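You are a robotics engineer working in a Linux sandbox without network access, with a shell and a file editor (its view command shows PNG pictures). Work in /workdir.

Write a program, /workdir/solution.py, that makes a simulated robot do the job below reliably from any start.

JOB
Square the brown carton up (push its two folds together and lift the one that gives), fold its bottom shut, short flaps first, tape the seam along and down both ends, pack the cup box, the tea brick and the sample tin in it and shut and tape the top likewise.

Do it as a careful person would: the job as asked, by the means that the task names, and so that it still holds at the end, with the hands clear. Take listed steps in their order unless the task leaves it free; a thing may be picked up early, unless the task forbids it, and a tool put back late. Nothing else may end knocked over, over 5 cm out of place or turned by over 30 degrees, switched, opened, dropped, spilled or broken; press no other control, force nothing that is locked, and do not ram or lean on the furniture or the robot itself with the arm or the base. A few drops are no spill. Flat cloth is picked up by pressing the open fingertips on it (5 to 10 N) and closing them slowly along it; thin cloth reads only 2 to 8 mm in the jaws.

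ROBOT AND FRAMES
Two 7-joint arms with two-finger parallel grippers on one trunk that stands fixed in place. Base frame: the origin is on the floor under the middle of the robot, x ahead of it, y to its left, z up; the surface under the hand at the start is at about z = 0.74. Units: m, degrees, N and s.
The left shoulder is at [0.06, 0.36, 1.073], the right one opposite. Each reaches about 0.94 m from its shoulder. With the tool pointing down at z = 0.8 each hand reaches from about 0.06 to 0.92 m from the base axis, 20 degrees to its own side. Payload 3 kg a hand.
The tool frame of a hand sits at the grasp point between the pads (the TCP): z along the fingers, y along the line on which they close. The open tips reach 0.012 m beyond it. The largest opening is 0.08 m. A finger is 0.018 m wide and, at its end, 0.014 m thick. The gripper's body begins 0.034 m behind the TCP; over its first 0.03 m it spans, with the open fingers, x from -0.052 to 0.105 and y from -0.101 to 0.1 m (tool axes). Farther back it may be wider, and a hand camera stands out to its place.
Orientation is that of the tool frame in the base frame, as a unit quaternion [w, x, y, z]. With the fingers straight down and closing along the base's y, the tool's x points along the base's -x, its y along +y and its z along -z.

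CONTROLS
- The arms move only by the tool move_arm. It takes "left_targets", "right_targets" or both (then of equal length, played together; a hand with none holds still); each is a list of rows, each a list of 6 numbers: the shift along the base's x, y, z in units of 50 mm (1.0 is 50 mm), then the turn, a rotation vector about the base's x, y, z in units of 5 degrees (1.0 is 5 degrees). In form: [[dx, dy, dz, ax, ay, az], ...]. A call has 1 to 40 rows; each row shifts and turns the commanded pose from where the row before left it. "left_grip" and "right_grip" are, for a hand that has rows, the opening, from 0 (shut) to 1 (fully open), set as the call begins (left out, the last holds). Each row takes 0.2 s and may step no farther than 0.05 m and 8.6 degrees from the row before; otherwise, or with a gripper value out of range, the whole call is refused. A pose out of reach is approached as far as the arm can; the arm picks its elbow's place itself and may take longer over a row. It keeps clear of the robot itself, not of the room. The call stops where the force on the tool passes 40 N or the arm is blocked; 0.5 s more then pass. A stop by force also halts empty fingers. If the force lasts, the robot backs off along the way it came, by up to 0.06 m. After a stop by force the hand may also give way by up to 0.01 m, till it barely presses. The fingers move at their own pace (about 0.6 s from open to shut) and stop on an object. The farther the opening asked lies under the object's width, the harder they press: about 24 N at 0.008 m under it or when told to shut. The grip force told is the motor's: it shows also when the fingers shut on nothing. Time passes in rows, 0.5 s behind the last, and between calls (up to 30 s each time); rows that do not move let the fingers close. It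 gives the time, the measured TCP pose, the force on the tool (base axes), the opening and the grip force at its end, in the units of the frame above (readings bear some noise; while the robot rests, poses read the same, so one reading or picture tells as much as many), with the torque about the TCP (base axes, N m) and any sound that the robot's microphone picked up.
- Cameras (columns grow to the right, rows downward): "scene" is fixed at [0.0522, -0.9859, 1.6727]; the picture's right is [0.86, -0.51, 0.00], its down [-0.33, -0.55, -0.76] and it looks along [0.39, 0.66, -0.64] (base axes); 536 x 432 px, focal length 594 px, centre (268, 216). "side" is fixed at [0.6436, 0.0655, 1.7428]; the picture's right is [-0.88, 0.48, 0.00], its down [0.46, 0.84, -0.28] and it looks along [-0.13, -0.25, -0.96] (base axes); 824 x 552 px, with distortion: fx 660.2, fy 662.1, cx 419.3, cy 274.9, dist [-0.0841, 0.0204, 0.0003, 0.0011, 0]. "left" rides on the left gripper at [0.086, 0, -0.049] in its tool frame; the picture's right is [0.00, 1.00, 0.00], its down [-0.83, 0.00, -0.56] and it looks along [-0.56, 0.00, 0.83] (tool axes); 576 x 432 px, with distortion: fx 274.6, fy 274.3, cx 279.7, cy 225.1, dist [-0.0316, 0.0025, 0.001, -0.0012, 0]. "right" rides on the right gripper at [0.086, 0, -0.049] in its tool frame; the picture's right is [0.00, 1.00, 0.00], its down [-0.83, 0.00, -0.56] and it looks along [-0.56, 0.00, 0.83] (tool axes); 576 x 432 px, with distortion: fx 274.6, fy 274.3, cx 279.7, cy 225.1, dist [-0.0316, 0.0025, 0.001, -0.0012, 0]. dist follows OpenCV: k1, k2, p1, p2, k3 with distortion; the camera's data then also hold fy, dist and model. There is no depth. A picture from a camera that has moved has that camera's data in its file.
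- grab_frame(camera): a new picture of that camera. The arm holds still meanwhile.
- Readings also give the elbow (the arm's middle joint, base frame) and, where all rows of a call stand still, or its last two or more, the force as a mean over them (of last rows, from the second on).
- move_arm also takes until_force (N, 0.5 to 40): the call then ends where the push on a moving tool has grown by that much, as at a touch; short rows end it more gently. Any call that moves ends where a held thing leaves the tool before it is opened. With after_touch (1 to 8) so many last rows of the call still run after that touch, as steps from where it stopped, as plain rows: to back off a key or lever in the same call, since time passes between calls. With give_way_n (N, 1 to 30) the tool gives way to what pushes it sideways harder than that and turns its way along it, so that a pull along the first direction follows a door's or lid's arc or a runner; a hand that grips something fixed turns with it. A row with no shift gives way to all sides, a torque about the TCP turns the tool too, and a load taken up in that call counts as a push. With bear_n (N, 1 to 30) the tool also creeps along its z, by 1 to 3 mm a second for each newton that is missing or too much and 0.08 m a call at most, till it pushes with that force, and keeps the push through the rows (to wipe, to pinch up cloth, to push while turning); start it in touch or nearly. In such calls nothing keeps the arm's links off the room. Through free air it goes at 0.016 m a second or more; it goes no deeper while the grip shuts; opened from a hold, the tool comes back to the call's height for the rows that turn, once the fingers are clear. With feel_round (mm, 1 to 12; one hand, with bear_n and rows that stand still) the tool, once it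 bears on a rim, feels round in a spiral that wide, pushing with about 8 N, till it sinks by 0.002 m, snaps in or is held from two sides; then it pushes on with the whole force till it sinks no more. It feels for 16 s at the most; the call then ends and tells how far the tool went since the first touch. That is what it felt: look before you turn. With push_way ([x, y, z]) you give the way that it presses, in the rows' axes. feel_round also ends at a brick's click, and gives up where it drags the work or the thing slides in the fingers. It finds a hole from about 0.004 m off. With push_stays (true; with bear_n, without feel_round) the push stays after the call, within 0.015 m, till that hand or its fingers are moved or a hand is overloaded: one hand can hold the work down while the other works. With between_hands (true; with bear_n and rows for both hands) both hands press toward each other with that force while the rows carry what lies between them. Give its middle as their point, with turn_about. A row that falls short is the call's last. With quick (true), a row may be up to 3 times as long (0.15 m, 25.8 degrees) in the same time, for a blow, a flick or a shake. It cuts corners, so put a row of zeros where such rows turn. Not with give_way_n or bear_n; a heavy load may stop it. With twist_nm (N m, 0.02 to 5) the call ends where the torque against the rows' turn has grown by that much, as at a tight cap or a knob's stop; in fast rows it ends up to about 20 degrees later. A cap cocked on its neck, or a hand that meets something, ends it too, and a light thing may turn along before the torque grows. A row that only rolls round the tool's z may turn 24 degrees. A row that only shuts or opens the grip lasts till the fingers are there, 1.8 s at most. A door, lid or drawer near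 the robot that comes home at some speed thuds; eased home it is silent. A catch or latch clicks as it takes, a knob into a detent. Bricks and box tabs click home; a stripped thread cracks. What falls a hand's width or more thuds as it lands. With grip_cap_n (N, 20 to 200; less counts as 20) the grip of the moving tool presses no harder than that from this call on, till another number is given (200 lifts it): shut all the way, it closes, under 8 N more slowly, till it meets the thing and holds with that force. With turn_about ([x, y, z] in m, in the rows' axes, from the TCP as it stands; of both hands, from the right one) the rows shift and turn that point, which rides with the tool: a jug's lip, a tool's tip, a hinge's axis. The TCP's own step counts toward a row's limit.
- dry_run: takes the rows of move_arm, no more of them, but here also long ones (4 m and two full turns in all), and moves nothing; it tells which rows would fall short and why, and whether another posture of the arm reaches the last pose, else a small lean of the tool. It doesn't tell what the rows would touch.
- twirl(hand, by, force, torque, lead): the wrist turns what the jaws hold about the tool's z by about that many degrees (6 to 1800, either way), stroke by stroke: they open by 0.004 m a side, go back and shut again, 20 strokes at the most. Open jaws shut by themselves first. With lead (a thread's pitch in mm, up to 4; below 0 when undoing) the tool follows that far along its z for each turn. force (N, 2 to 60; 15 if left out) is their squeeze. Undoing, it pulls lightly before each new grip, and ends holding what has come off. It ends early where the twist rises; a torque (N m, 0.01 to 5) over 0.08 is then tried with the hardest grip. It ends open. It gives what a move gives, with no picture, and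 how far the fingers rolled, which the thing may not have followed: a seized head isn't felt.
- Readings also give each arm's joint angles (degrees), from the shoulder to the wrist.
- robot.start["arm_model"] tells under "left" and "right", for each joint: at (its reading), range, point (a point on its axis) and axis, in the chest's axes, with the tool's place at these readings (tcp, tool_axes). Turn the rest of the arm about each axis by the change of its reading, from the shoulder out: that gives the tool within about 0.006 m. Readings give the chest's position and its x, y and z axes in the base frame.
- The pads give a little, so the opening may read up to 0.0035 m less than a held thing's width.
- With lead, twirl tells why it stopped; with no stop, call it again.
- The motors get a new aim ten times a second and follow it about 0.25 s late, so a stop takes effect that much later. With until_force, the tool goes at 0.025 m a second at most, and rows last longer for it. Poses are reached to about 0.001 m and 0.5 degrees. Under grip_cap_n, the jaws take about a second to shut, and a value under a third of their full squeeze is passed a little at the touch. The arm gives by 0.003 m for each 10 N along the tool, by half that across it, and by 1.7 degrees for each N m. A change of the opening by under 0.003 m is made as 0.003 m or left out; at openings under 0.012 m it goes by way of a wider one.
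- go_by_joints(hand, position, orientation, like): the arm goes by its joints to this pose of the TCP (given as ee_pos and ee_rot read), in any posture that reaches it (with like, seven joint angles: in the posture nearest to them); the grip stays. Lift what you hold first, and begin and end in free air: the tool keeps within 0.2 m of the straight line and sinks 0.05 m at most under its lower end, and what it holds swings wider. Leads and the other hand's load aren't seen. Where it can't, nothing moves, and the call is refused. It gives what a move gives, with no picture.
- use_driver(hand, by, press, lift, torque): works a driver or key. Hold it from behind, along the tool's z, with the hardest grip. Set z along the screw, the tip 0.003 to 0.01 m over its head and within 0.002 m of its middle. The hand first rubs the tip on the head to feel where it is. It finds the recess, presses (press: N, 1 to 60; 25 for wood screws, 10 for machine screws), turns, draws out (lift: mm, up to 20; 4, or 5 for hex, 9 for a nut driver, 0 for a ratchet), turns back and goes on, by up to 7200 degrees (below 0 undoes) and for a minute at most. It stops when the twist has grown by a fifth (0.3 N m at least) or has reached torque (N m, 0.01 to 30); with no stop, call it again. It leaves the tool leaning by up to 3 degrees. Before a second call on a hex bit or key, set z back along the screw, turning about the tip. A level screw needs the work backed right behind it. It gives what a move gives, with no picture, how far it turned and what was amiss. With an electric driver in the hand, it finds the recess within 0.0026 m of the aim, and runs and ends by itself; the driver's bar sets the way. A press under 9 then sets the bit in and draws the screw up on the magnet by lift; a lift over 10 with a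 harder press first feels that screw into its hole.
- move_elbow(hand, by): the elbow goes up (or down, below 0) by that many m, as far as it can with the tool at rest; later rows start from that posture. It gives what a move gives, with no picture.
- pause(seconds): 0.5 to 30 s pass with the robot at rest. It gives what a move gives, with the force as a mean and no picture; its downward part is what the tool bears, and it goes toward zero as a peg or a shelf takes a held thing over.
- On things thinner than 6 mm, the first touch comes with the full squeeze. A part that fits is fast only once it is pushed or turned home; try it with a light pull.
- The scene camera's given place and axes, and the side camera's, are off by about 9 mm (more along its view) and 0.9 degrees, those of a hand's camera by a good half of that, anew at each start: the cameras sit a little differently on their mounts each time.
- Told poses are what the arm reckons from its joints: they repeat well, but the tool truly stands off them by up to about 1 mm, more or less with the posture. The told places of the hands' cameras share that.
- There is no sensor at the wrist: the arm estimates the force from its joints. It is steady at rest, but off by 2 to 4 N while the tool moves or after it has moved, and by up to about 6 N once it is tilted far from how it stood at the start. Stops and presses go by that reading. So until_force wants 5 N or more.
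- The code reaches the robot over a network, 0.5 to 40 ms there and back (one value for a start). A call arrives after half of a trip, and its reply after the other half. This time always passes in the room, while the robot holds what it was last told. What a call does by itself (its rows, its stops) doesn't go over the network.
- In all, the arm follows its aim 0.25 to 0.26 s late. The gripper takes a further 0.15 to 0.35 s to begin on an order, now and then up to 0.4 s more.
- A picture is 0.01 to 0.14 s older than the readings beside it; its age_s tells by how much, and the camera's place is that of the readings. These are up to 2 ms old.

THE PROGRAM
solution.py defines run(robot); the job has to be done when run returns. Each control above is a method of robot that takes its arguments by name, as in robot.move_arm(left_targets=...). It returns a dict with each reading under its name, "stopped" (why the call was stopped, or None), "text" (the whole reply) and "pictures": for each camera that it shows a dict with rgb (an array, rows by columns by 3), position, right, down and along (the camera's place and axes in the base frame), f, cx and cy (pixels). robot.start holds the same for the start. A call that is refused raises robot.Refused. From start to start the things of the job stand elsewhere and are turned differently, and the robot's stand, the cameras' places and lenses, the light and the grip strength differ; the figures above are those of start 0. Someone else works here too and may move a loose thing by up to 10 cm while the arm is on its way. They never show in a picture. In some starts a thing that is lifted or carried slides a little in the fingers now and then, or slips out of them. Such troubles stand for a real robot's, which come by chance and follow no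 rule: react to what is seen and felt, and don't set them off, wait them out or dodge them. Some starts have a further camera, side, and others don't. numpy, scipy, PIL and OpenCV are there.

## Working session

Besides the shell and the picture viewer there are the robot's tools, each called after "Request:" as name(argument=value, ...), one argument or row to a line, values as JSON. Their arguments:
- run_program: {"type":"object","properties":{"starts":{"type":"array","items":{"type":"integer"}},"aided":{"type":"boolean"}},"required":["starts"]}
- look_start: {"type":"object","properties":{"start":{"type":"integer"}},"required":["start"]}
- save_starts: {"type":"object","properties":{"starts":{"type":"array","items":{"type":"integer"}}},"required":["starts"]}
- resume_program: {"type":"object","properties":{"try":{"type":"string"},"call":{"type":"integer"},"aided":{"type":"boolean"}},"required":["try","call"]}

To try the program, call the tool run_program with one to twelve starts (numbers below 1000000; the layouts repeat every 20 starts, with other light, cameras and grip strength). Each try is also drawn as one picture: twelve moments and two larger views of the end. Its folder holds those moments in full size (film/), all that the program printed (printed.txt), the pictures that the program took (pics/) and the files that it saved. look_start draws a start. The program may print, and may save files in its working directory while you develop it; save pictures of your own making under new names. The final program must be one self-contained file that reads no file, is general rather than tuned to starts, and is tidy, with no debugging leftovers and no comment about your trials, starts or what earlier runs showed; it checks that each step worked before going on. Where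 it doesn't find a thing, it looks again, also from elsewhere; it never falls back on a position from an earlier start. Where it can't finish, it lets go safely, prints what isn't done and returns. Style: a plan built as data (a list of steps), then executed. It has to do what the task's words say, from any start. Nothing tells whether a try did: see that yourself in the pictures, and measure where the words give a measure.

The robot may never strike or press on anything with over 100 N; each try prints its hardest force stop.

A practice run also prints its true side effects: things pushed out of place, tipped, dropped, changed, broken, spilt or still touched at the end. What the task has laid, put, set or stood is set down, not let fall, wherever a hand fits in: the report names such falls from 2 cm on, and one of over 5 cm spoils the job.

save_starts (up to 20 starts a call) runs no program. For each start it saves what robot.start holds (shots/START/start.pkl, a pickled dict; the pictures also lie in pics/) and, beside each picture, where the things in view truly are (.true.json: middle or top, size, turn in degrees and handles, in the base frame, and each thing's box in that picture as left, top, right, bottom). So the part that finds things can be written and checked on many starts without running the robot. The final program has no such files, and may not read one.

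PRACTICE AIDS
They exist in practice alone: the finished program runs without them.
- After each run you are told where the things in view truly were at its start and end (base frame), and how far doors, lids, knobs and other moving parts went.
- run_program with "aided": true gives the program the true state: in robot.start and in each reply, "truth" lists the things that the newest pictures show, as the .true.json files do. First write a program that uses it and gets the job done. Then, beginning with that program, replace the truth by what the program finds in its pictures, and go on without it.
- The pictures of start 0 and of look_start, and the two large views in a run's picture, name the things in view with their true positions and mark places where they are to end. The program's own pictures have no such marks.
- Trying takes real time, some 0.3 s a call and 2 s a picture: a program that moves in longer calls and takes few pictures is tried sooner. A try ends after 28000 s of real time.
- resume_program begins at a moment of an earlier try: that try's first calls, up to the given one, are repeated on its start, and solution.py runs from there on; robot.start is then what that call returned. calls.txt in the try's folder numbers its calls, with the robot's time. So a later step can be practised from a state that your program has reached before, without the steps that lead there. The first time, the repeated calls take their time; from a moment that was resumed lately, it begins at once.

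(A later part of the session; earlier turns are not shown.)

Request:
run_program(
  starts=[22,23,24,25,26,27,28,29,30],
  aided=true,
)

```text
start 22: the program ran to its end; ended at 37 s after 38 calls; force stops 0; side effects: none; picture: runs/045_start22/film.png
truly, at the start (base frame, m): brown carton middle [0.546, -0.23, 0.742], turned -164.0 degrees; cup box middle [0.606, -0.028, 0.762], turned -166.0 degrees; brown carton inside top [0.533, -0.182, 0.813], turned -164.0 degrees; tea brick middle [0.457, -0.019, 0.753], turned -98.0 degrees; sample tin middle [0.467, 0.099, 0.762], turned 72.0 degrees; brown carton back top flap middle [0.436, -0.355, 0.751], turned to 0.0 degrees (shut 90.0, open 0.0); brown carton right top flap middle [0.406, -0.36, 0.744], turned to -0.0 degrees (shut 90.0, open 0.0); brown carton front top flap middle [0.571, -0.317, 0.742], turned to 0.0 degrees (shut 90.0, open 0.0); brown carton left top flap middle [0.599, -0.306, 0.748], turned to 0.0 degrees (shut 90.0, open 0.0); brown carton back wall middle [0.411, -0.267, 0.751], turned to 178.0 degrees (shut 90.0, open 0.0); red tape gun middle [0.56, -0.545, 0.769], turned 11.0 degrees; brown carton right wall middle [0.382, -0.275, 0.744], turned to 2.0 degrees (shut 90.0, open 0.0); brown carton left wall middle [0.575, -0.221, 0.748], turned to 2.0 degrees (shut 90.0, open 0.0); brown carton back bottom flap middle [0.387, -0.179, 0.751], turned to 0.0 degrees (shut 90.0, open 0.0); brown carton right bottom flap middle [0.359, -0.191, 0.744], turned to -0.0 degrees (shut 90.0, open 0.0); small caddy middle [0.523, 0.265, 0.765], turned 90.0 degrees
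truly, at the end (base frame, m): cup box middle [0.606, -0.028, 0.762], turned -166.0 degrees; brown carton inside top [0.533, -0.182, 0.813], turned -164.0 degrees; tea brick middle [0.457, -0.019, 0.753], turned -98.0 degrees; sample tin middle [0.467, 0.099, 0.762], turned 72.0 degrees; brown carton back wall middle [0.411, -0.267, 0.751], turned to 178.0 degrees (shut 90.0, open 0.0); brown carton left wall middle [0.575, -0.221, 0.748], turned to 2.0 degrees (shut 90.0, open 0.0); brown carton right wall middle [0.382, -0.275, 0.744], turned to 2.0 degrees (shut 90.0, open 0.0); brown carton back top flap middle [0.436, -0.355, 0.751], turned to 0.0 degrees (shut 90.0, open 0.0); brown carton back bottom flap middle [0.387, -0.179, 0.751], turned to 0.0 degrees (shut 90.0, open 0.0); brown carton front top flap middle [0.571, -0.317, 0.742], turned to 0.0 degrees (shut 90.0, open 0.0); brown carton front bottom flap middle [0.521, -0.142, 0.742], turned to 0.0 degrees (shut 90.0, open 0.0); brown carton left top flap middle [0.599, -0.306, 0.748], turned to 0.0 degrees (shut 90.0, open 0.0); brown carton left bottom flap middle [0.551, -0.137, 0.748], turned to 0.0 degrees (shut 90.0, open 0.0); brown carton right top flap middle [0.406, -0.36, 0.744], turned to -0.0 degrees (shut 90.0, open 0.0); brown carton right bottom flap middle [0.359, -0.191, 0.744], turned to -0.0 degrees (shut 90.0, open 0.0); red tape gun middle [0.56, -0.545, 0.769], turned 11.0 degrees
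truly, parts that move: brown carton back top flap turns from 90 (shut) to 0 (open) degrees: 0 at the start, 0 to 0 on the way, 0 at the end; brown carton right top flap turns from 90 (shut) to 0 (open) degrees: -0 at the start, -0 to -0 on the way, -0 at the end; brown carton front top flap turns from 90 (shut) to 0 (open) degrees: 0 at the start, 0 to 0 on the way, 0 at the end; brown carton left top flap turns from 90 (shut) to 0 (open) degrees: 0 at the start, 0 to 0 on the way, 0 at the end; brown carton back wall turns from 90 (shut) to 0 (open) degrees: 178 at the start, 178 to 178 on the way, 178 at the end; brown carton right wall turns from 90 (shut) to 0 (open) degrees: 2 at the start, 2 to 2 on the way, 2 at the end; brown carton left wall turns from 90 (shut) to 0 (open) degrees: 2 at the start, 2 to 2 on the way, 2 at the end; brown carton back bottom flap turns from 90 (shut) to 0 (open) degrees: 0 at the start, 0 to 0 on the way, 0 at the end

start 23: the program ran to its end; ended at 38 s after 38 calls; force stops 0; side effects: none; picture: runs/045_start23/film.png
truly, at the start (base frame, m): brown carton middle [0.537, 0.001, 0.742], turned -110.0 degrees; cup box middle [0.384, 0.185, 0.762], turned 69.0 degrees; brown carton inside top [0.491, 0.018, 0.813], turned -110.0 degrees; tea brick middle [0.489, 0.195, 0.753], turned -63.0 degrees; sample tin middle [0.638, 0.194, 0.762], turned 50.0 degrees; brown carton back wall middle [0.489, -0.13, 0.751], turned to 178.0 degrees (shut 90.0, open 0.0); brown carton back top flap middle [0.575, -0.162, 0.751], turned to 0.0 degrees (shut 90.0, open 0.0); brown carton back bottom flap middle [0.403, -0.099, 0.751], turned to 0.0 degrees (shut 90.0, open 0.0); brown carton left wall middle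 [0.548, 0.029, 0.748], turned to 2.0 degrees (shut 90.0, open 0.0); brown carton front top flap middle [0.623, -0.031, 0.742], turned to 0.0 degrees (shut 90.0, open 0.0); brown carton front bottom flap middle [0.452, 0.032, 0.742], turned to 0.0 degrees (shut 90.0, open 0.0); brown carton left top flap middle [0.63, -0.001, 0.748], turned to 0.0 degrees (shut 90.0, open 0.0); brown carton left bottom flap middle [0.466, 0.059, 0.748], turned to 0.0 degrees (shut 90.0, open 0.0); small caddy middle [0.523, 0.415, 0.765], turned 90.0 degrees; red tape gun middle [0.487, -0.322, 0.769], turned 5.0 degrees; celadon strainer middle [0.605, 0.445, 0.752], turned 90.0 degrees
truly, at the end (base frame, m): brown carton middle [0.537, 0.001, 0.742], turned -110.0 degrees; cup box middle [0.384, 0.185, 0.762], turned 69.0 degrees; brown carton inside top [0.491, 0.018, 0.813], turned -110.0 degrees; tea brick middle [0.489, 0.195, 0.753], turned -63.0 degrees; sample tin middle [0.638, 0.194, 0.762], turned 50.0 degrees; brown carton back wall middle [0.489, -0.13, 0.751], turned to 178.0 degrees (shut 90.0, open 0.0); brown carton left wall middle [0.548, 0.029, 0.748], turned to 2.0 degrees (shut 90.0, open 0.0); brown carton back top flap middle [0.575, -0.162, 0.751], turned to 0.0 degrees (shut 90.0, open 0.0); brown carton back bottom flap middle [0.403, -0.099, 0.751], turned to 0.0 degrees (shut 90.0, open 0.0); brown carton front top flap middle [0.623, -0.031, 0.742], turned to 0.0 degrees (shut 90.0, open 0.0); brown carton front bottom flap middle [0.452, 0.032, 0.742], turned to 0.0 degrees (shut 90.0, open 0.0); brown carton left top flap middle [0.63, -0.001, 0.748], turned to 0.0 degrees (shut 90.0, open 0.0); brown carton left bottom flap middle [0.466, 0.059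, 0.748], turned to 0.0 degrees (shut 90.0, open 0.0); red tape gun middle [0.487, -0.322, 0.769], turned 5.0 degrees; leaflet middle [0.829, -0.107, 0.873], turned -102.0 degrees; small caddy middle [0.523, 0.415, 0.765], turned 90.0 degrees
truly, parts that move: brown carton back wall turns from 90 (shut) to 0 (open) degrees: 178 at the start, 178 to 178 on the way, 178 at the end; brown carton back top flap turns from 90 (shut) to 0 (open) degrees: 0 at the start, 0 to 0 on the way, 0 at the end; brown carton back bottom flap turns from 90 (shut) to 0 (open) degrees: 0 at the start, 0 to 0 on the way, 0 at the end; brown carton left wall turns from 90 (shut) to 0 (open) degrees: 2 at the start, 2 to 2 on the way, 2 at the end; brown carton front top flap turns from 90 (shut) to 0 (open) degrees: 0 at the start, 0 to 0 on the way, 0 at the end; brown carton front bottom flap turns from 90 (shut) to 0 (open) degrees: 0 at the start, 0 to 0 on the way, 0 at the end; brown carton left top flap turns from 90 (shut) to 0 (open) degrees: 0 at the start, 0 to 0 on the way, 0 at the end; brown carton left bottom flap turns from 90 (shut) to 0 (open) degrees: 0 at the start, 0 to 0 on the way, 0 at the end

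start 24: the program ran to its end; ended at 42 s after 38 calls; force stops 0; side effects: none; picture: runs/045_start24/film.png
truly, at the start (base frame, m): brown carton middle [0.436, -0.173, 0.742], turned -62.0 degrees; cup box middle [0.354, 0.088, 0.762], turned -161.0 degrees; brown carton inside top [0.392, -0.196, 0.813], turned -62.0 degrees; tea brick middle [0.478, 0.023, 0.753], turned 61.0 degrees; sample tin middle [0.589, 0.126, 0.762], turned 29.0 degrees; brown carton back wall middle [0.501, -0.296, 0.751], turned to 178.0 degrees (shut 90.0, open 0.0); brown carton back bottom flap middle [0.421, -0.339, 0.751], turned to 0.0 degrees (shut 90.0, open 0.0); brown carton back top flap middle [0.582, -0.253, 0.751], turned to 0.0 degrees (shut 90.0, open 0.0); brown carton left wall middle [0.421, -0.146, 0.748], turned to 2.0 degrees (shut 90.0, open 0.0); brown carton front bottom flap middle [0.355, -0.216, 0.742], turned to 0.0 degrees (shut 90.0, open 0.0); brown carton front top flap middle [0.516, -0.13, 0.742], turned to 0.0 degrees (shut 90.0, open 0.0); brown carton left bottom flap middle [0.344, -0.187, 0.748], turned to 0.0 degrees (shut 90.0, open 0.0); brown carton left top flap middle [0.499, -0.105, 0.748], turned to 0.0 degrees (shut 90.0, open 0.0); small caddy middle [0.523, 0.265, 0.765], turned 90.0 degrees; clay lid rest middle [0.37, 0.275, 0.753], turned 90.0 degrees; celadon cup middle [0.445, 0.32, 0.755], turned 90.0 degrees
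truly, at the end (base frame, m): brown carton middle [0.436, -0.173, 0.742], turned -62.0 degrees; cup box middle [0.354, 0.088, 0.762], turned -161.0 degrees; brown carton inside top [0.392, -0.196, 0.813], turned -62.0 degrees; tea brick middle [0.478, 0.023, 0.753], turned 61.0 degrees; sample tin middle [0.589, 0.126, 0.762], turned 29.0 degrees; brown carton back wall middle [0.501, -0.296, 0.751], turned to 178.0 degrees (shut 90.0, open 0.0); brown carton left wall middle [0.421, -0.146, 0.748], turned to 2.0 degrees (shut 90.0, open 0.0); brown carton back top flap middle [0.582, -0.253, 0.751], turned to 0.0 degrees (shut 90.0, open 0.0); brown carton back bottom flap middle [0.421, -0.339, 0.751], turned to 0.0 degrees (shut 90.0, open 0.0); brown carton front top flap middle [0.516, -0.13, 0.742], turned to 0.0 degrees (shut 90.0, open 0.0); brown carton front bottom flap middle [0.355, -0.216, 0.742], turned to 0.0 degrees (shut 90.0, open 0.0); brown carton left top flap middle [0.499, -0.105, 0.748], turned to 0.0 degrees (shut 90.0, open 0.0); brown carton left bottom flap middle [0.344, -0.187, 0.748], turned to 0.0 degrees (shut 90.0, open 0.0); red tape gun middle [0.521, -0.528, 0.769], turned 16.0 degrees; leaflet middle [0.84, -0.271, 0.873], turned -96.0 degrees; caddy stopper middle [0.523, 0.34, 0.751], turned 90.0 degrees
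truly, parts that move: brown carton back wall turns from 90 (shut) to 0 (open) degrees: 178 at the start, 178 to 178 on the way, 178 at the end; brown carton back bottom flap turns from 90 (shut) to 0 (open) degrees: 0 at the start, 0 to 0 on the way, 0 at the end; brown carton back top flap turns from 90 (shut) to 0 (open) degrees: 0 at the start, 0 to 0 on the way, 0 at the end; brown carton left wall turns from 90 (shut) to 0 (open) degrees: 2 at the start, 2 to 2 on the way, 2 at the end; brown carton front bottom flap turns from 90 (shut) to 0 (open) degrees: 0 at the start, 0 to 0 on the way, 0 at the end; brown carton front top flap turns from 90 (shut) to 0 (open) degrees: 0 at the start, 0 to 0 on the way, 0 at the end; brown carton left bottom flap turns from 90 (shut) to 0 (open) degrees: 0 at the start, 0 to 0 on the way, 0 at the end; brown carton left top flap turns from 90 (shut) to 0 (open) degrees: 0 at the start, 0 to 0 on the way, 0 at the end

start 25: the program ran to its end; ended at 39 s after 38 calls; force stops 0; side effects: none; picture: runs/045_start25/film.png
truly, at the start (base frame, m): brown carton middle [0.433, 0.02, 0.742], turned -72.0 degrees; cup box middle [0.402, 0.328, 0.762], turned -169.0 degrees; brown carton inside top [0.386, 0.005, 0.813], turned -72.0 degrees; tea brick middle [0.498, 0.201, 0.753], turned -138.0 degrees; sample tin middle [0.643, 0.142, 0.762], turned -63.0 degrees; small caddy middle [0.473, 0.415, 0.765], turned 90.0 degrees; leaflet middle [0.776, -0.161, 0.873], turned -99.0 degrees; brown carton back top flap middle [0.563, -0.085, 0.751], turned to 0.0 degrees (shut 90.0, open 0.0); brown carton right top flap middle [0.569, -0.115, 0.744], turned to -0.0 degrees (shut 90.0, open 0.0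); clay lid rest middle [0.32, 0.425, 0.753], turned 90.0 degrees; celadon cup middle [0.395, 0.47, 0.755], turned 90.0 degrees; brown carton back wall middle [0.476, -0.113, 0.751], turned to 178.0 degrees (shut 90.0, open 0.0); brown carton right wall middle [0.486, -0.142, 0.744], turned to 2.0 degrees (shut 90.0, open 0.0); celadon strainer middle [0.555, 0.445, 0.752], turned 90.0 degrees; caddy stopper middle [0.473, 0.49, 0.751], turned 90.0 degrees; red tape gun middle [0.472, -0.306, 0.769], turned -7.0 degrees
truly, at the end (base frame, m): cup box middle [0.402, 0.328, 0.762], turned -169.0 degrees; brown carton inside top [0.386, 0.005, 0.813], turned -72.0 degrees; tea brick middle [0.498, 0.201, 0.753], turned -138.0 degrees; sample tin middle [0.643, 0.142, 0.762], turned -63.0 degrees; brown carton back wall middle [0.476, -0.113, 0.751], turned to 178.0 degrees (shut 90.0, open 0.0); brown carton left wall middle [0.424, 0.049, 0.748], turned to 2.0 degrees (shut 90.0, open 0.0); brown carton right wall middle [0.486, -0.142, 0.744], turned to 2.0 degrees (shut 90.0, open 0.0); brown carton back bottom flap middle [0.389, -0.141, 0.751], turned to 0.0 degrees (shut 90.0, open 0.0); brown carton back top flap middle [0.563, -0.085, 0.751], turned to 0.0 degrees (shut 90.0, open 0.0); brown carton front bottom flap middle [0.346, -0.008, 0.742], turned to 0.0 degrees (shut 90.0, open 0.0); brown carton front top flap middle [0.52, 0.048, 0.742], turned to 0.0 degrees (shut 90.0, open 0.0); brown carton left bottom flap middle [0.341, 0.022, 0.748], turned to 0.0 degrees (shut 90.0, open 0.0); brown carton left top flap middle [0.507, 0.076, 0.748], turned to 0.0 degrees (shut 90.0, open 0.0); brown carton right bottom flap middle [0.402, -0.168, 0.744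], turned to -0.0 degrees (shut 90.0, open 0.0); brown carton right top flap middle [0.569, -0.115, 0.744], turned to -0.0 degrees (shut 90.0, open 0.0); red tape gun middle [0.472, -0.306, 0.769], turned -7.0 degrees
truly, parts that move: brown carton back top flap turns from 90 (shut) to 0 (open) degrees: 0 at the start, 0 to 0 on the way, 0 at the end; brown carton right top flap turns from 90 (shut) to 0 (open) degrees: -0 at the start, -0 to -0 on the way, -0 at the end; brown carton back wall turns from 90 (shut) to 0 (open) degrees: 178 at the start, 178 to 178 on the way, 178 at the end; brown carton right wall turns from 90 (shut) to 0 (open) degrees: 2 at the start, 2 to 2 on the way, 2 at the end; brown carton back bottom flap turns from 90 (shut) to 0 (open) degrees: 0 at the start, 0 to 0 on the way, 0 at the end; brown carton right bottom flap turns from 90 (shut) to 0 (open) degrees: -0 at the start, -0 to -0 on the way, -0 at the end; brown carton left wall turns from 90 (shut) to 0 (open) degrees: 2 at the start, 2 to 2 on the way, 2 at the end; brown carton left top flap turns from 90 (shut) to 0 (open) degrees: 0 at the start, 0 to 0 on the way, 0 at the end

start 26: the program ran to its end; ended at 35 s after 38 calls; force stops 0; side effects: none; picture: runs/045_start26/film.png
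truly, at the start (base frame, m): brown carton middle [0.387, -0.196, 0.742], turned -69.0 degrees; cup box middle [0.391, 0.145, 0.762], turned -85.0 degrees; brown carton inside top [0.341, -0.214, 0.813], turned -69.0 degrees; tea brick middle [0.484, 0.025, 0.753], turned 131.0 degrees; sample tin middle [0.585, 0.166, 0.762], turned -101.0 degrees; brown carton back wall middle [0.437, -0.327, 0.751], turned to 178.0 degrees (shut 90.0, open 0.0); brown carton back top flap middle [0.523, -0.293, 0.751], turned to 0.0 degrees (shut 90.0, open 0.0); leaflet middle [0.804, 0.23, 0.873], turned -90.0 degrees; brown carton back bottom flap middle [0.352, -0.36, 0.751], turned to 0.0 degrees (shut 90.0, open 0.0); brown carton left wall middle [0.376, -0.168, 0.748], turned to 2.0 degrees (shut 90.0, open 0.0); brown carton front top flap middle [0.472, -0.163, 0.742], turned to 0.0 degrees (shut 90.0, open 0.0); celadon strainer middle [0.555, 0.295, 0.752], turned 90.0 degrees; brown carton left top flap middle [0.457, -0.136, 0.748], turned to 0.0 degrees (shut 90.0, open 0.0); small caddy middle [0.473, 0.265, 0.765], turned 90.0 degrees; brown carton front bottom flap middle [0.302, -0.229, 0.742], turned to 0.0 degrees (shut 90.0, open 0.0); brown carton left bottom flap middle [0.294, -0.2, 0.748], turned to 0.0 degrees (shut 90.0, open 0.0)
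truly, at the end (base frame, m): brown carton middle [0.387, -0.196, 0.742], turned -69.0 degrees; cup box middle [0.391, 0.145, 0.762], turned -85.0 degrees; brown carton inside top [0.341, -0.214, 0.813], turned -69.0 degrees; tea brick middle [0.484, 0.025, 0.753], turned 131.0 degrees; sample tin middle [0.585, 0.166, 0.762], turned -101.0 degrees; brown carton back wall middle [0.437, -0.327, 0.751], turned to 178.0 degrees (shut 90.0, open 0.0); brown carton left wall middle [0.376, -0.168, 0.748], turned to 2.0 degrees (shut 90.0, open 0.0); brown carton back top flap middle [0.523, -0.293, 0.751], turned to 0.0 degrees (shut 90.0, open 0.0); brown carton back bottom flap middle [0.352, -0.36, 0.751], turned to 0.0 degrees (shut 90.0, open 0.0); brown carton front top flap middle [0.472, -0.163, 0.742], turned to 0.0 degrees (shut 90.0, open 0.0); brown carton front bottom flap middle [0.302, -0.229, 0.742], turned to 0.0 degrees (shut 90.0, open 0.0); brown carton left top flap middle [0.457, -0.136, 0.748], turned to 0.0 degrees (shut 90.0, open 0.0); brown carton left bottom flap middle [0.294, -0.2, 0.748], turned to 0.0 degrees (shut 90.0, open 0.0); red tape gun middle [0.457, -0.536, 0.769], turned 1.0 degrees; leaflet middle [0.75, -0.264, 0.873], turned -95.0 degrees; celadon cup middle [0.395, 0.4, 0.755], turned 90.0 degrees
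truly, parts that move: brown carton back wall turns from 90 (shut) to 0 (open) degrees: 178 at the start, 178 to 178 on the way, 178 at the end; brown carton back top flap turns from 90 (shut) to 0 (open) degrees: 0 at the start, 0 to 0 on the way, 0 at the end; brown carton back bottom flap turns from 90 (shut) to 0 (open) degrees: 0 at the start, 0 to 0 on the way, 0 at the end; brown carton left wall turns from 90 (shut) to 0 (open) degrees: 2 at the start, 2 to 2 on the way, 2 at the end; brown carton front top flap turns from 90 (shut) to 0 (open) degrees: 0 at the start, 0 to 0 on the way, 0 at the end; brown carton left top flap turns from 90 (shut) to 0 (open) degrees: 0 at the start, 0 to 0 on the way, 0 at the end; brown carton front bottom flap turns from 90 (shut) to 0 (open) degrees: 0 at the start, 0 to 0 on the way, 0 at the end; brown carton left bottom flap turns from 90 (shut) to 0 (open) degrees: 0 at the start, 0 to 0 on the way, 0 at the end

start 27: the program ran to its end; ended at 35 s after 38 calls; force stops 0; side effects: none; picture: runs/045_start27/film.png
truly, at the start (base frame, m): brown carton middle [0.553, -0.133, 0.742], turned -88.0 degrees; cup box middle [0.451, 0.045, 0.762], turned 121.0 degrees; brown carton inside top [0.504, -0.135, 0.813], turned -88.0 degrees; tea brick middle [0.56, 0.068, 0.753], turned -93.0 degrees; sample tin middle [0.645, 0.033, 0.762], turned -83.0 degrees; small caddy middle [0.573, 0.265, 0.765], turned 90.0 degrees; red tape gun middle [0.553, -0.468, 0.769], turned 6.0 degrees; brown carton back wall middle [0.558, -0.273, 0.751], turned to 178.0 degrees (shut 90.0, open 0.0); brown carton back bottom flap middle [0.467, -0.276, 0.751], turned to 0.0 degrees (shut 90.0, open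 0.0); celadon strainer middle [0.655, 0.295, 0.752], turned 90.0 degrees; brown carton back top flap middle [0.65, -0.27, 0.751], turned to 0.0 degrees (shut 90.0, open 0.0); celadon cup middle [0.495, 0.32, 0.755], turned 90.0 degrees; caddy stopper middle [0.573, 0.34, 0.751], turned 90.0 degrees; clay lid rest middle [0.42, 0.275, 0.753], turned 90.0 degrees; celadon pitcher middle [0.655, 0.39, 0.766], turned -90.0 degrees; bamboo scoop middle [0.723, 0.34, 0.747], turned -90.0 degrees
truly, at the end (base frame, m): brown carton middle [0.553, -0.133, 0.742], turned -88.0 degrees; cup box middle [0.451, 0.045, 0.762], turned 121.0 degrees; brown carton inside top [0.504, -0.135, 0.813], turned -88.0 degrees; tea brick middle [0.56, 0.068, 0.753], turned -93.0 degrees; sample tin middle [0.645, 0.033, 0.762], turned -83.0 degrees; brown carton back wall middle [0.558, -0.273, 0.751], turned to 178.0 degrees (shut 90.0, open 0.0); brown carton left wall middle [0.552, -0.103, 0.748], turned to 2.0 degrees (shut 90.0, open 0.0); brown carton back bottom flap middle [0.467, -0.276, 0.751], turned to 0.0 degrees (shut 90.0, open 0.0); brown carton back top flap middle [0.65, -0.27, 0.751], turned to 0.0 degrees (shut 90.0, open 0.0); brown carton front bottom flap middle [0.462, -0.136, 0.742], turned to 0.0 degrees (shut 90.0, open 0.0); brown carton front top flap middle [0.645, -0.13, 0.742], turned to 0.0 degrees (shut 90.0, open 0.0); brown carton left bottom flap middle [0.465, -0.106, 0.748], turned to 0.0 degrees (shut 90.0, open 0.0); brown carton left top flap middle [0.64, -0.1, 0.748], turned to 0.0 degrees (shut 90.0, open 0.0); red tape gun middle [0.553, -0.468, 0.769], turned 6.0 degrees; leaflet middle [0.866, -0.284, 0.873], turned -101.0 degrees; celadon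 cup middle [0.495, 0.4, 0.755], turned 90.0 degrees
truly, parts that move: brown carton back wall turns from 90 (shut) to 0 (open) degrees: 178 at the start, 178 to 178 on the way, 178 at the end; brown carton back bottom flap turns from 90 (shut) to 0 (open) degrees: 0 at the start, 0 to 0 on the way, 0 at the end; brown carton back top flap turns from 90 (shut) to 0 (open) degrees: 0 at the start, 0 to 0 on the way, 0 at the end; brown carton front bottom flap turns from 90 (shut) to 0 (open) degrees: 0 at the start, 0 to 0 on the way, 0 at the end; brown carton left bottom flap turns from 90 (shut) to 0 (open) degrees: 0 at the start, 0 to 0 on the way, 0 at the end; brown carton left wall turns from 90 (shut) to 0 (open) degrees: 2 at the start, 2 to 2 on the way, 2 at the end; brown carton right bottom flap turns from 90 (shut) to 0 (open) degrees: -0 at the start, -0 to -0 on the way, -0 at the end; brown carton right top flap turns from 90 (shut) to 0 (open) degrees: -0 at the start, -0 to -0 on the way, -0 at the end
  like [ 19.   2.  -1. 131.   0.  48. -27.] got [  5.   2.  13. 131.  -1.  48. -27.]

start 28: the program ran to its end; ended at 41 s after 38 calls; force stops 0; side effects: none; picture: runs/045_start28/film.png
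truly, at the start (base frame, m): brown carton middle [0.483, 0.077, 0.742], turned -83.0 degrees; cup box middle [0.354, 0.256, 0.762], turned 41.0 degrees; brown carton inside top [0.434, 0.07, 0.813], turned -83.0 degrees; tea brick middle [0.471, 0.273, 0.753], turned 115.0 degrees; sample tin middle [0.657, 0.276, 0.762], turned -41.0 degrees; leaflet middle [0.825, -0.081, 0.873], turned -81.0 degrees; brown carton back top flap middle [0.591, -0.05, 0.751], turned to 0.0 degrees (shut 90.0, open 0.0); brown carton right top flap middle [0.591, -0.081, 0.744], turned to -0.0 degrees (shut 90.0, open 0.0); brown carton back wall middle [0.501, -0.062, 0.751], turned to 178.0 degrees (shut 90.0, open 0.0); brown carton front top flap middle [0.573, 0.089, 0.742], turned to 0.0 degrees (shut 90.0, open 0.0); brown carton right wall middle [0.505, -0.092, 0.744], turned to 2.0 degrees (shut 90.0, open 0.0); brown carton left top flap middle [0.566, 0.118, 0.748], turned to 0.0 degrees (shut 90.0, open 0.0); celadon cup middle [0.445, 0.47, 0.755], turned 90.0 degrees; small caddy middle [0.523, 0.415, 0.765], turned 90.0 degrees; caddy stopper middle [0.523, 0.49, 0.751], turned 90.0 degrees; brown carton left wall middle [0.479, 0.107, 0.748], turned to 2.0 degrees (shut 90.0, open 0.0)
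truly, at the end (base frame, m): brown carton middle [0.483, 0.077, 0.742], turned -83.0 degrees; cup box middle [0.362, 0.227, 0.762], turned 40.0 degrees; brown carton inside top [0.434, 0.07, 0.813], turned -83.0 degrees; tea brick middle [0.471, 0.273, 0.753], turned 115.0 degrees; sample tin middle [0.657, 0.276, 0.762], turned -41.0 degrees; brown carton back wall middle [0.501, -0.062, 0.751], turned to 178.0 degrees (shut 90.0, open 0.0); brown carton left wall middle [0.479, 0.107, 0.748], turned to 2.0 degrees (shut 90.0, open 0.0); brown carton right wall middle [0.505, -0.092, 0.744], turned to 2.0 degrees (shut 90.0, open 0.0); brown carton back top flap middle [0.591, -0.05, 0.751], turned to 0.0 degrees (shut 90.0, open 0.0); brown carton back bottom flap middle [0.41, -0.074, 0.751], turned to 0.0 degrees (shut 90.0, open 0.0); brown carton front top flap middle [0.573, 0.089, 0.742], turned to 0.0 degrees (shut 90.0, open 0.0); brown carton front bottom flap middle [0.392, 0.065, 0.742], turned to 0.0 degrees (shut 90.0, open 0.0); brown carton left top flap middle [0.566, 0.118, 0.748], turned to 0.0 degrees (shut 90.0, open 0.0); brown carton left bottom flap middle [0.392, 0.096, 0.748], turned to 0.0 degrees (shut 90.0, open 0.0); brown carton right top flap middle [0.591, -0.081, 0.744], turned to -0.0 degrees (shut 90.0, open 0.0); brown carton right bottom flap middle [0.418, -0.103, 0.744], turned to -0.0 degrees (shut 90.0, open 0.0)
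truly, parts that move: brown carton back top flap turns from 90 (shut) to 0 (open) degrees: 0 at the start, 0 to 0 on the way, 0 at the end; brown carton right top flap turns from 90 (shut) to 0 (open) degrees: -0 at the start, -0 to -0 on the way, -0 at the end; brown carton back wall turns from 90 (shut) to 0 (open) degrees: 178 at the start, 178 to 178 on the way, 178 at the end; brown carton front top flap turns from 90 (shut) to 0 (open) degrees: 0 at the start, 0 to 0 on the way, 0 at the end; brown carton right wall turns from 90 (shut) to 0 (open) degrees: 2 at the start, 2 to 2 on the way, 2 at the end; brown carton left top flap turns from 90 (shut) to 0 (open) degrees: 0 at the start, 0 to 0 on the way, 0 at the end; brown carton left wall turns from 90 (shut) to 0 (open) degrees: 2 at the start, 2 to 2 on the way, 2 at the end; brown carton left bottom flap turns from 90 (shut) to 0 (open) degrees: 0 at the start, 0 to 0 on the way, 0 at the end
MOVED cup box cup box low [ 0.008 -0.029  0.   ] -1.0

start 29: the program ran to its end; ended at 40 s after 38 calls; force stops 0; side effects: none; picture: runs/045_start29/film.png
truly, at the start (base frame, m): brown carton middle [0.494, -0.015, 0.742], turned -83.0 degrees; cup box middle [0.445, 0.173, 0.762], turned -141.0 degrees; brown carton inside top [0.444, -0.021, 0.813], turned -83.0 degrees; tea brick middle [0.65, 0.197, 0.753], turned 31.0 degrees; sample tin middle [0.755, 0.118, 0.762], turned -88.0 degrees; small caddy middle [0.573, 0.365, 0.765], turned 90.0 degrees; celadon cup middle [0.495, 0.42, 0.755], turned 90.0 degrees; caddy stopper middle [0.573, 0.44, 0.751], turned 90.0 degrees; celadon strainer middle [0.655, 0.395, 0.752], turned 90.0 degrees; clay lid rest middle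 [0.42, 0.375, 0.753], turned 90.0 degrees; brown carton back top flap middle [0.601, -0.144, 0.751], turned to 0.0 degrees (shut 90.0, open 0.0); brown carton back wall middle [0.51, -0.154, 0.751], turned to 178.0 degrees (shut 90.0, open 0.0); brown carton right wall middle [0.513, -0.184, 0.744], turned to 2.0 degrees (shut 90.0, open 0.0); celadon pitcher middle [0.655, 0.49, 0.766], turned -90.0 degrees; celadon cup middle [0.495, 0.5, 0.755], turned 90.0 degrees; celadon cup middle [0.42, 0.46, 0.755], turned 90.0 degrees
truly, at the end (base frame, m): cup box middle [0.445, 0.173, 0.762], turned -141.0 degrees; brown carton inside top [0.444, -0.021, 0.813], turned -83.0 degrees; tea brick middle [0.65, 0.197, 0.753], turned 31.0 degrees; sample tin middle [0.755, 0.118, 0.762], turned -88.0 degrees; brown carton back wall middle [0.51, -0.154, 0.751], turned to 178.0 degrees (shut 90.0, open 0.0); brown carton left wall middle [0.49, 0.015, 0.748], turned to 2.0 degrees (shut 90.0, open 0.0); brown carton right wall middle [0.513, -0.184, 0.744], turned to 2.0 degrees (shut 90.0, open 0.0); brown carton back top flap middle [0.601, -0.144, 0.751], turned to 0.0 degrees (shut 90.0, open 0.0); brown carton back bottom flap middle [0.419, -0.165, 0.751], turned to 0.0 degrees (shut 90.0, open 0.0); brown carton front top flap middle [0.584, -0.005, 0.742], turned to 0.0 degrees (shut 90.0, open 0.0); brown carton front bottom flap middle [0.403, -0.026, 0.742], turned to 0.0 degrees (shut 90.0, open 0.0); brown carton left top flap middle [0.577, 0.025, 0.748], turned to 0.0 degrees (shut 90.0, open 0.0); brown carton left bottom flap middle [0.403, 0.004, 0.748], turned to 0.0 degrees (shut 90.0, open 0.0); brown carton right top flap middle [0.6, -0.174, 0.744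], turned to -0.0 degrees (shut 90.0, open 0.0); red tape gun middle [0.62, -0.429, 0.769], turned 11.0 degrees; celadon cup middle [0.42, 0.46, 0.755], turned 90.0 degrees
truly, parts that move: brown carton back top flap turns from 90 (shut) to 0 (open) degrees: 0 at the start, 0 to 0 on the way, 0 at the end; brown carton back wall turns from 90 (shut) to 0 (open) degrees: 178 at the start, 178 to 178 on the way, 178 at the end; brown carton right wall turns from 90 (shut) to 0 (open) degrees: 2 at the start, 2 to 2 on the way, 2 at the end; brown carton back bottom flap turns from 90 (shut) to 0 (open) degrees: 0 at the start, 0 to 0 on the way, 0 at the end; brown carton right bottom flap turns from 90 (shut) to 0 (open) degrees: -0 at the start, -0 to -0 on the way, -0 at the end; brown carton front bottom flap turns from 90 (shut) to 0 (open) degrees: 0 at the start, 0 to 0 on the way, 0 at the end; brown carton right top flap turns from 90 (shut) to 0 (open) degrees: -0 at the start, -0 to -0 on the way, -0 at the end; brown carton left wall turns from 90 (shut) to 0 (open) degrees: 2 at the start, 2 to 2 on the way, 2 at the end
  like [ 33.   2.  -1. 130.   0.  48. -13.] got [ 15.   2.  17. 130.  -1.  48. -12.]

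start 30: the program ran to its end; ended at 43 s after 38 calls; force stops 0; side effects: none; picture: runs/045_start30/film.png
truly, at the start (base frame, m): brown carton middle [0.517, -0.262, 0.742], turned -91.0 degrees; cup box middle [0.328, 0.006, 0.762], turned -3.0 degrees; brown carton inside top [0.468, -0.261, 0.813], turned -91.0 degrees; tea brick middle [0.51, 0.041, 0.753], turned -78.0 degrees; sample tin middle [0.609, -0.065, 0.762], turned 31.0 degrees; brown carton back bottom flap middle [0.424, -0.401, 0.751], turned to 0.0 degrees (shut 90.0, open 0.0); brown carton front bottom flap middle [0.426, -0.261, 0.742], turned to 0.0 degrees (shut 90.0, open 0.0); brown carton left bottom flap middle [0.43, -0.231, 0.748], turned to 0.0 degrees (shut 90.0, open 0.0); brown carton back wall middle [0.515, -0.402, 0.751], turned to 178.0 degrees (shut 90.0, open 0.0); brown carton right bottom flap middle [0.428, -0.431, 0.744], turned to -0.0 degrees (shut 90.0, open 0.0); brown carton left wall middle [0.518, -0.232, 0.748], turned to 2.0 degrees (shut 90.0, open 0.0); brown carton right wall middle [0.515, -0.432, 0.744], turned to 2.0 degrees (shut 90.0, open 0.0); brown carton back top flap middle [0.607, -0.403, 0.751], turned to 0.0 degrees (shut 90.0, open 0.0); brown carton front top flap middle [0.609, -0.263, 0.742], turned to 0.0 degrees (shut 90.0, open 0.0); brown carton left top flap middle [0.605, -0.233, 0.748], turned to 0.0 degrees (shut 90.0, open 0.0); brown carton right top flap middle [0.602, -0.433, 0.744], turned to -0.0 degrees (shut 90.0, open 0.0)
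truly, at the end (base frame, m): brown carton middle [0.517, -0.262, 0.742], turned -91.0 degrees; cup box middle [0.328, 0.006, 0.762], turned -3.0 degrees; brown carton inside top [0.468, -0.261, 0.813], turned -91.0 degrees; tea brick middle [0.51, 0.041, 0.753], turned -78.0 degrees; sample tin middle [0.609, -0.065, 0.762], turned 31.0 degrees; brown carton back wall middle [0.515, -0.402, 0.751], turned to 178.0 degrees (shut 90.0, open 0.0); brown carton left wall middle [0.518, -0.232, 0.748], turned to 2.0 degrees (shut 90.0, open 0.0); brown carton right wall middle [0.515, -0.432, 0.744], turned to 2.0 degrees (shut 90.0, open 0.0); brown carton back bottom flap middle [0.424, -0.401, 0.751], turned to 0.0 degrees (shut 90.0, open 0.0); brown carton back top flap middle [0.607, -0.403, 0.751], turned to 0.0 degrees (shut 90.0, open 0.0); brown carton front bottom flap middle [0.426, -0.261, 0.742], turned to 0.0 degrees (shut 90.0, open 0.0); brown carton front top flap middle [0.609, -0.263, 0.742], turned to 0.0 degrees (shut 90.0, open 0.0); brown carton left bottom flap middle [0.43, -0.231, 0.748], turned to 0.0 degrees (shut 90.0, open 0.0); brown carton left top flap middle [0.605, -0.233, 0.748], turned to 0.0 degrees (shut 90.0, open 0.0); brown carton right bottom flap middle [0.428, -0.431, 0.744], turned to -0.0 degrees (shut 90.0, open 0.0); brown carton right top flap middle [0.602, -0.433, 0.744], turned to -0.0 degrees (shut 90.0, open 0.0)
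truly, parts that move: brown carton back bottom flap turns from 90 (shut) to 0 (open) degrees: 0 at the start, 0 to 0 on the way, 0 at the end; brown carton front bottom flap turns from 90 (shut) to 0 (open) degrees: 0 at the start, 0 to 0 on the way, 0 at the end; brown carton left bottom flap turns from 90 (shut) to 0 (open) degrees: 0 at the start, 0 to 0 on the way, 0 at the end; brown carton back wall turns from 90 (shut) to 0 (open) degrees: 178 at the start, 178 to 178 on the way, 178 at the end; brown carton right bottom flap turns from 90 (shut) to 0 (open) degrees: -0 at the start, -0 to -0 on the way, -0 at the end; brown carton left wall turns from 90 (shut) to 0 (open) degrees: 2 at the start, 2 to 2 on the way, 2 at the end; brown carton right wall turns from 90 (shut) to 0 (open) degrees: 2 at the start, 2 to 2 on the way, 2 at the end; brown carton back top flap turns from 90 (shut) to 0 (open) degrees: 0 at the start, 0 to 0 on the way, 0 at the end
```

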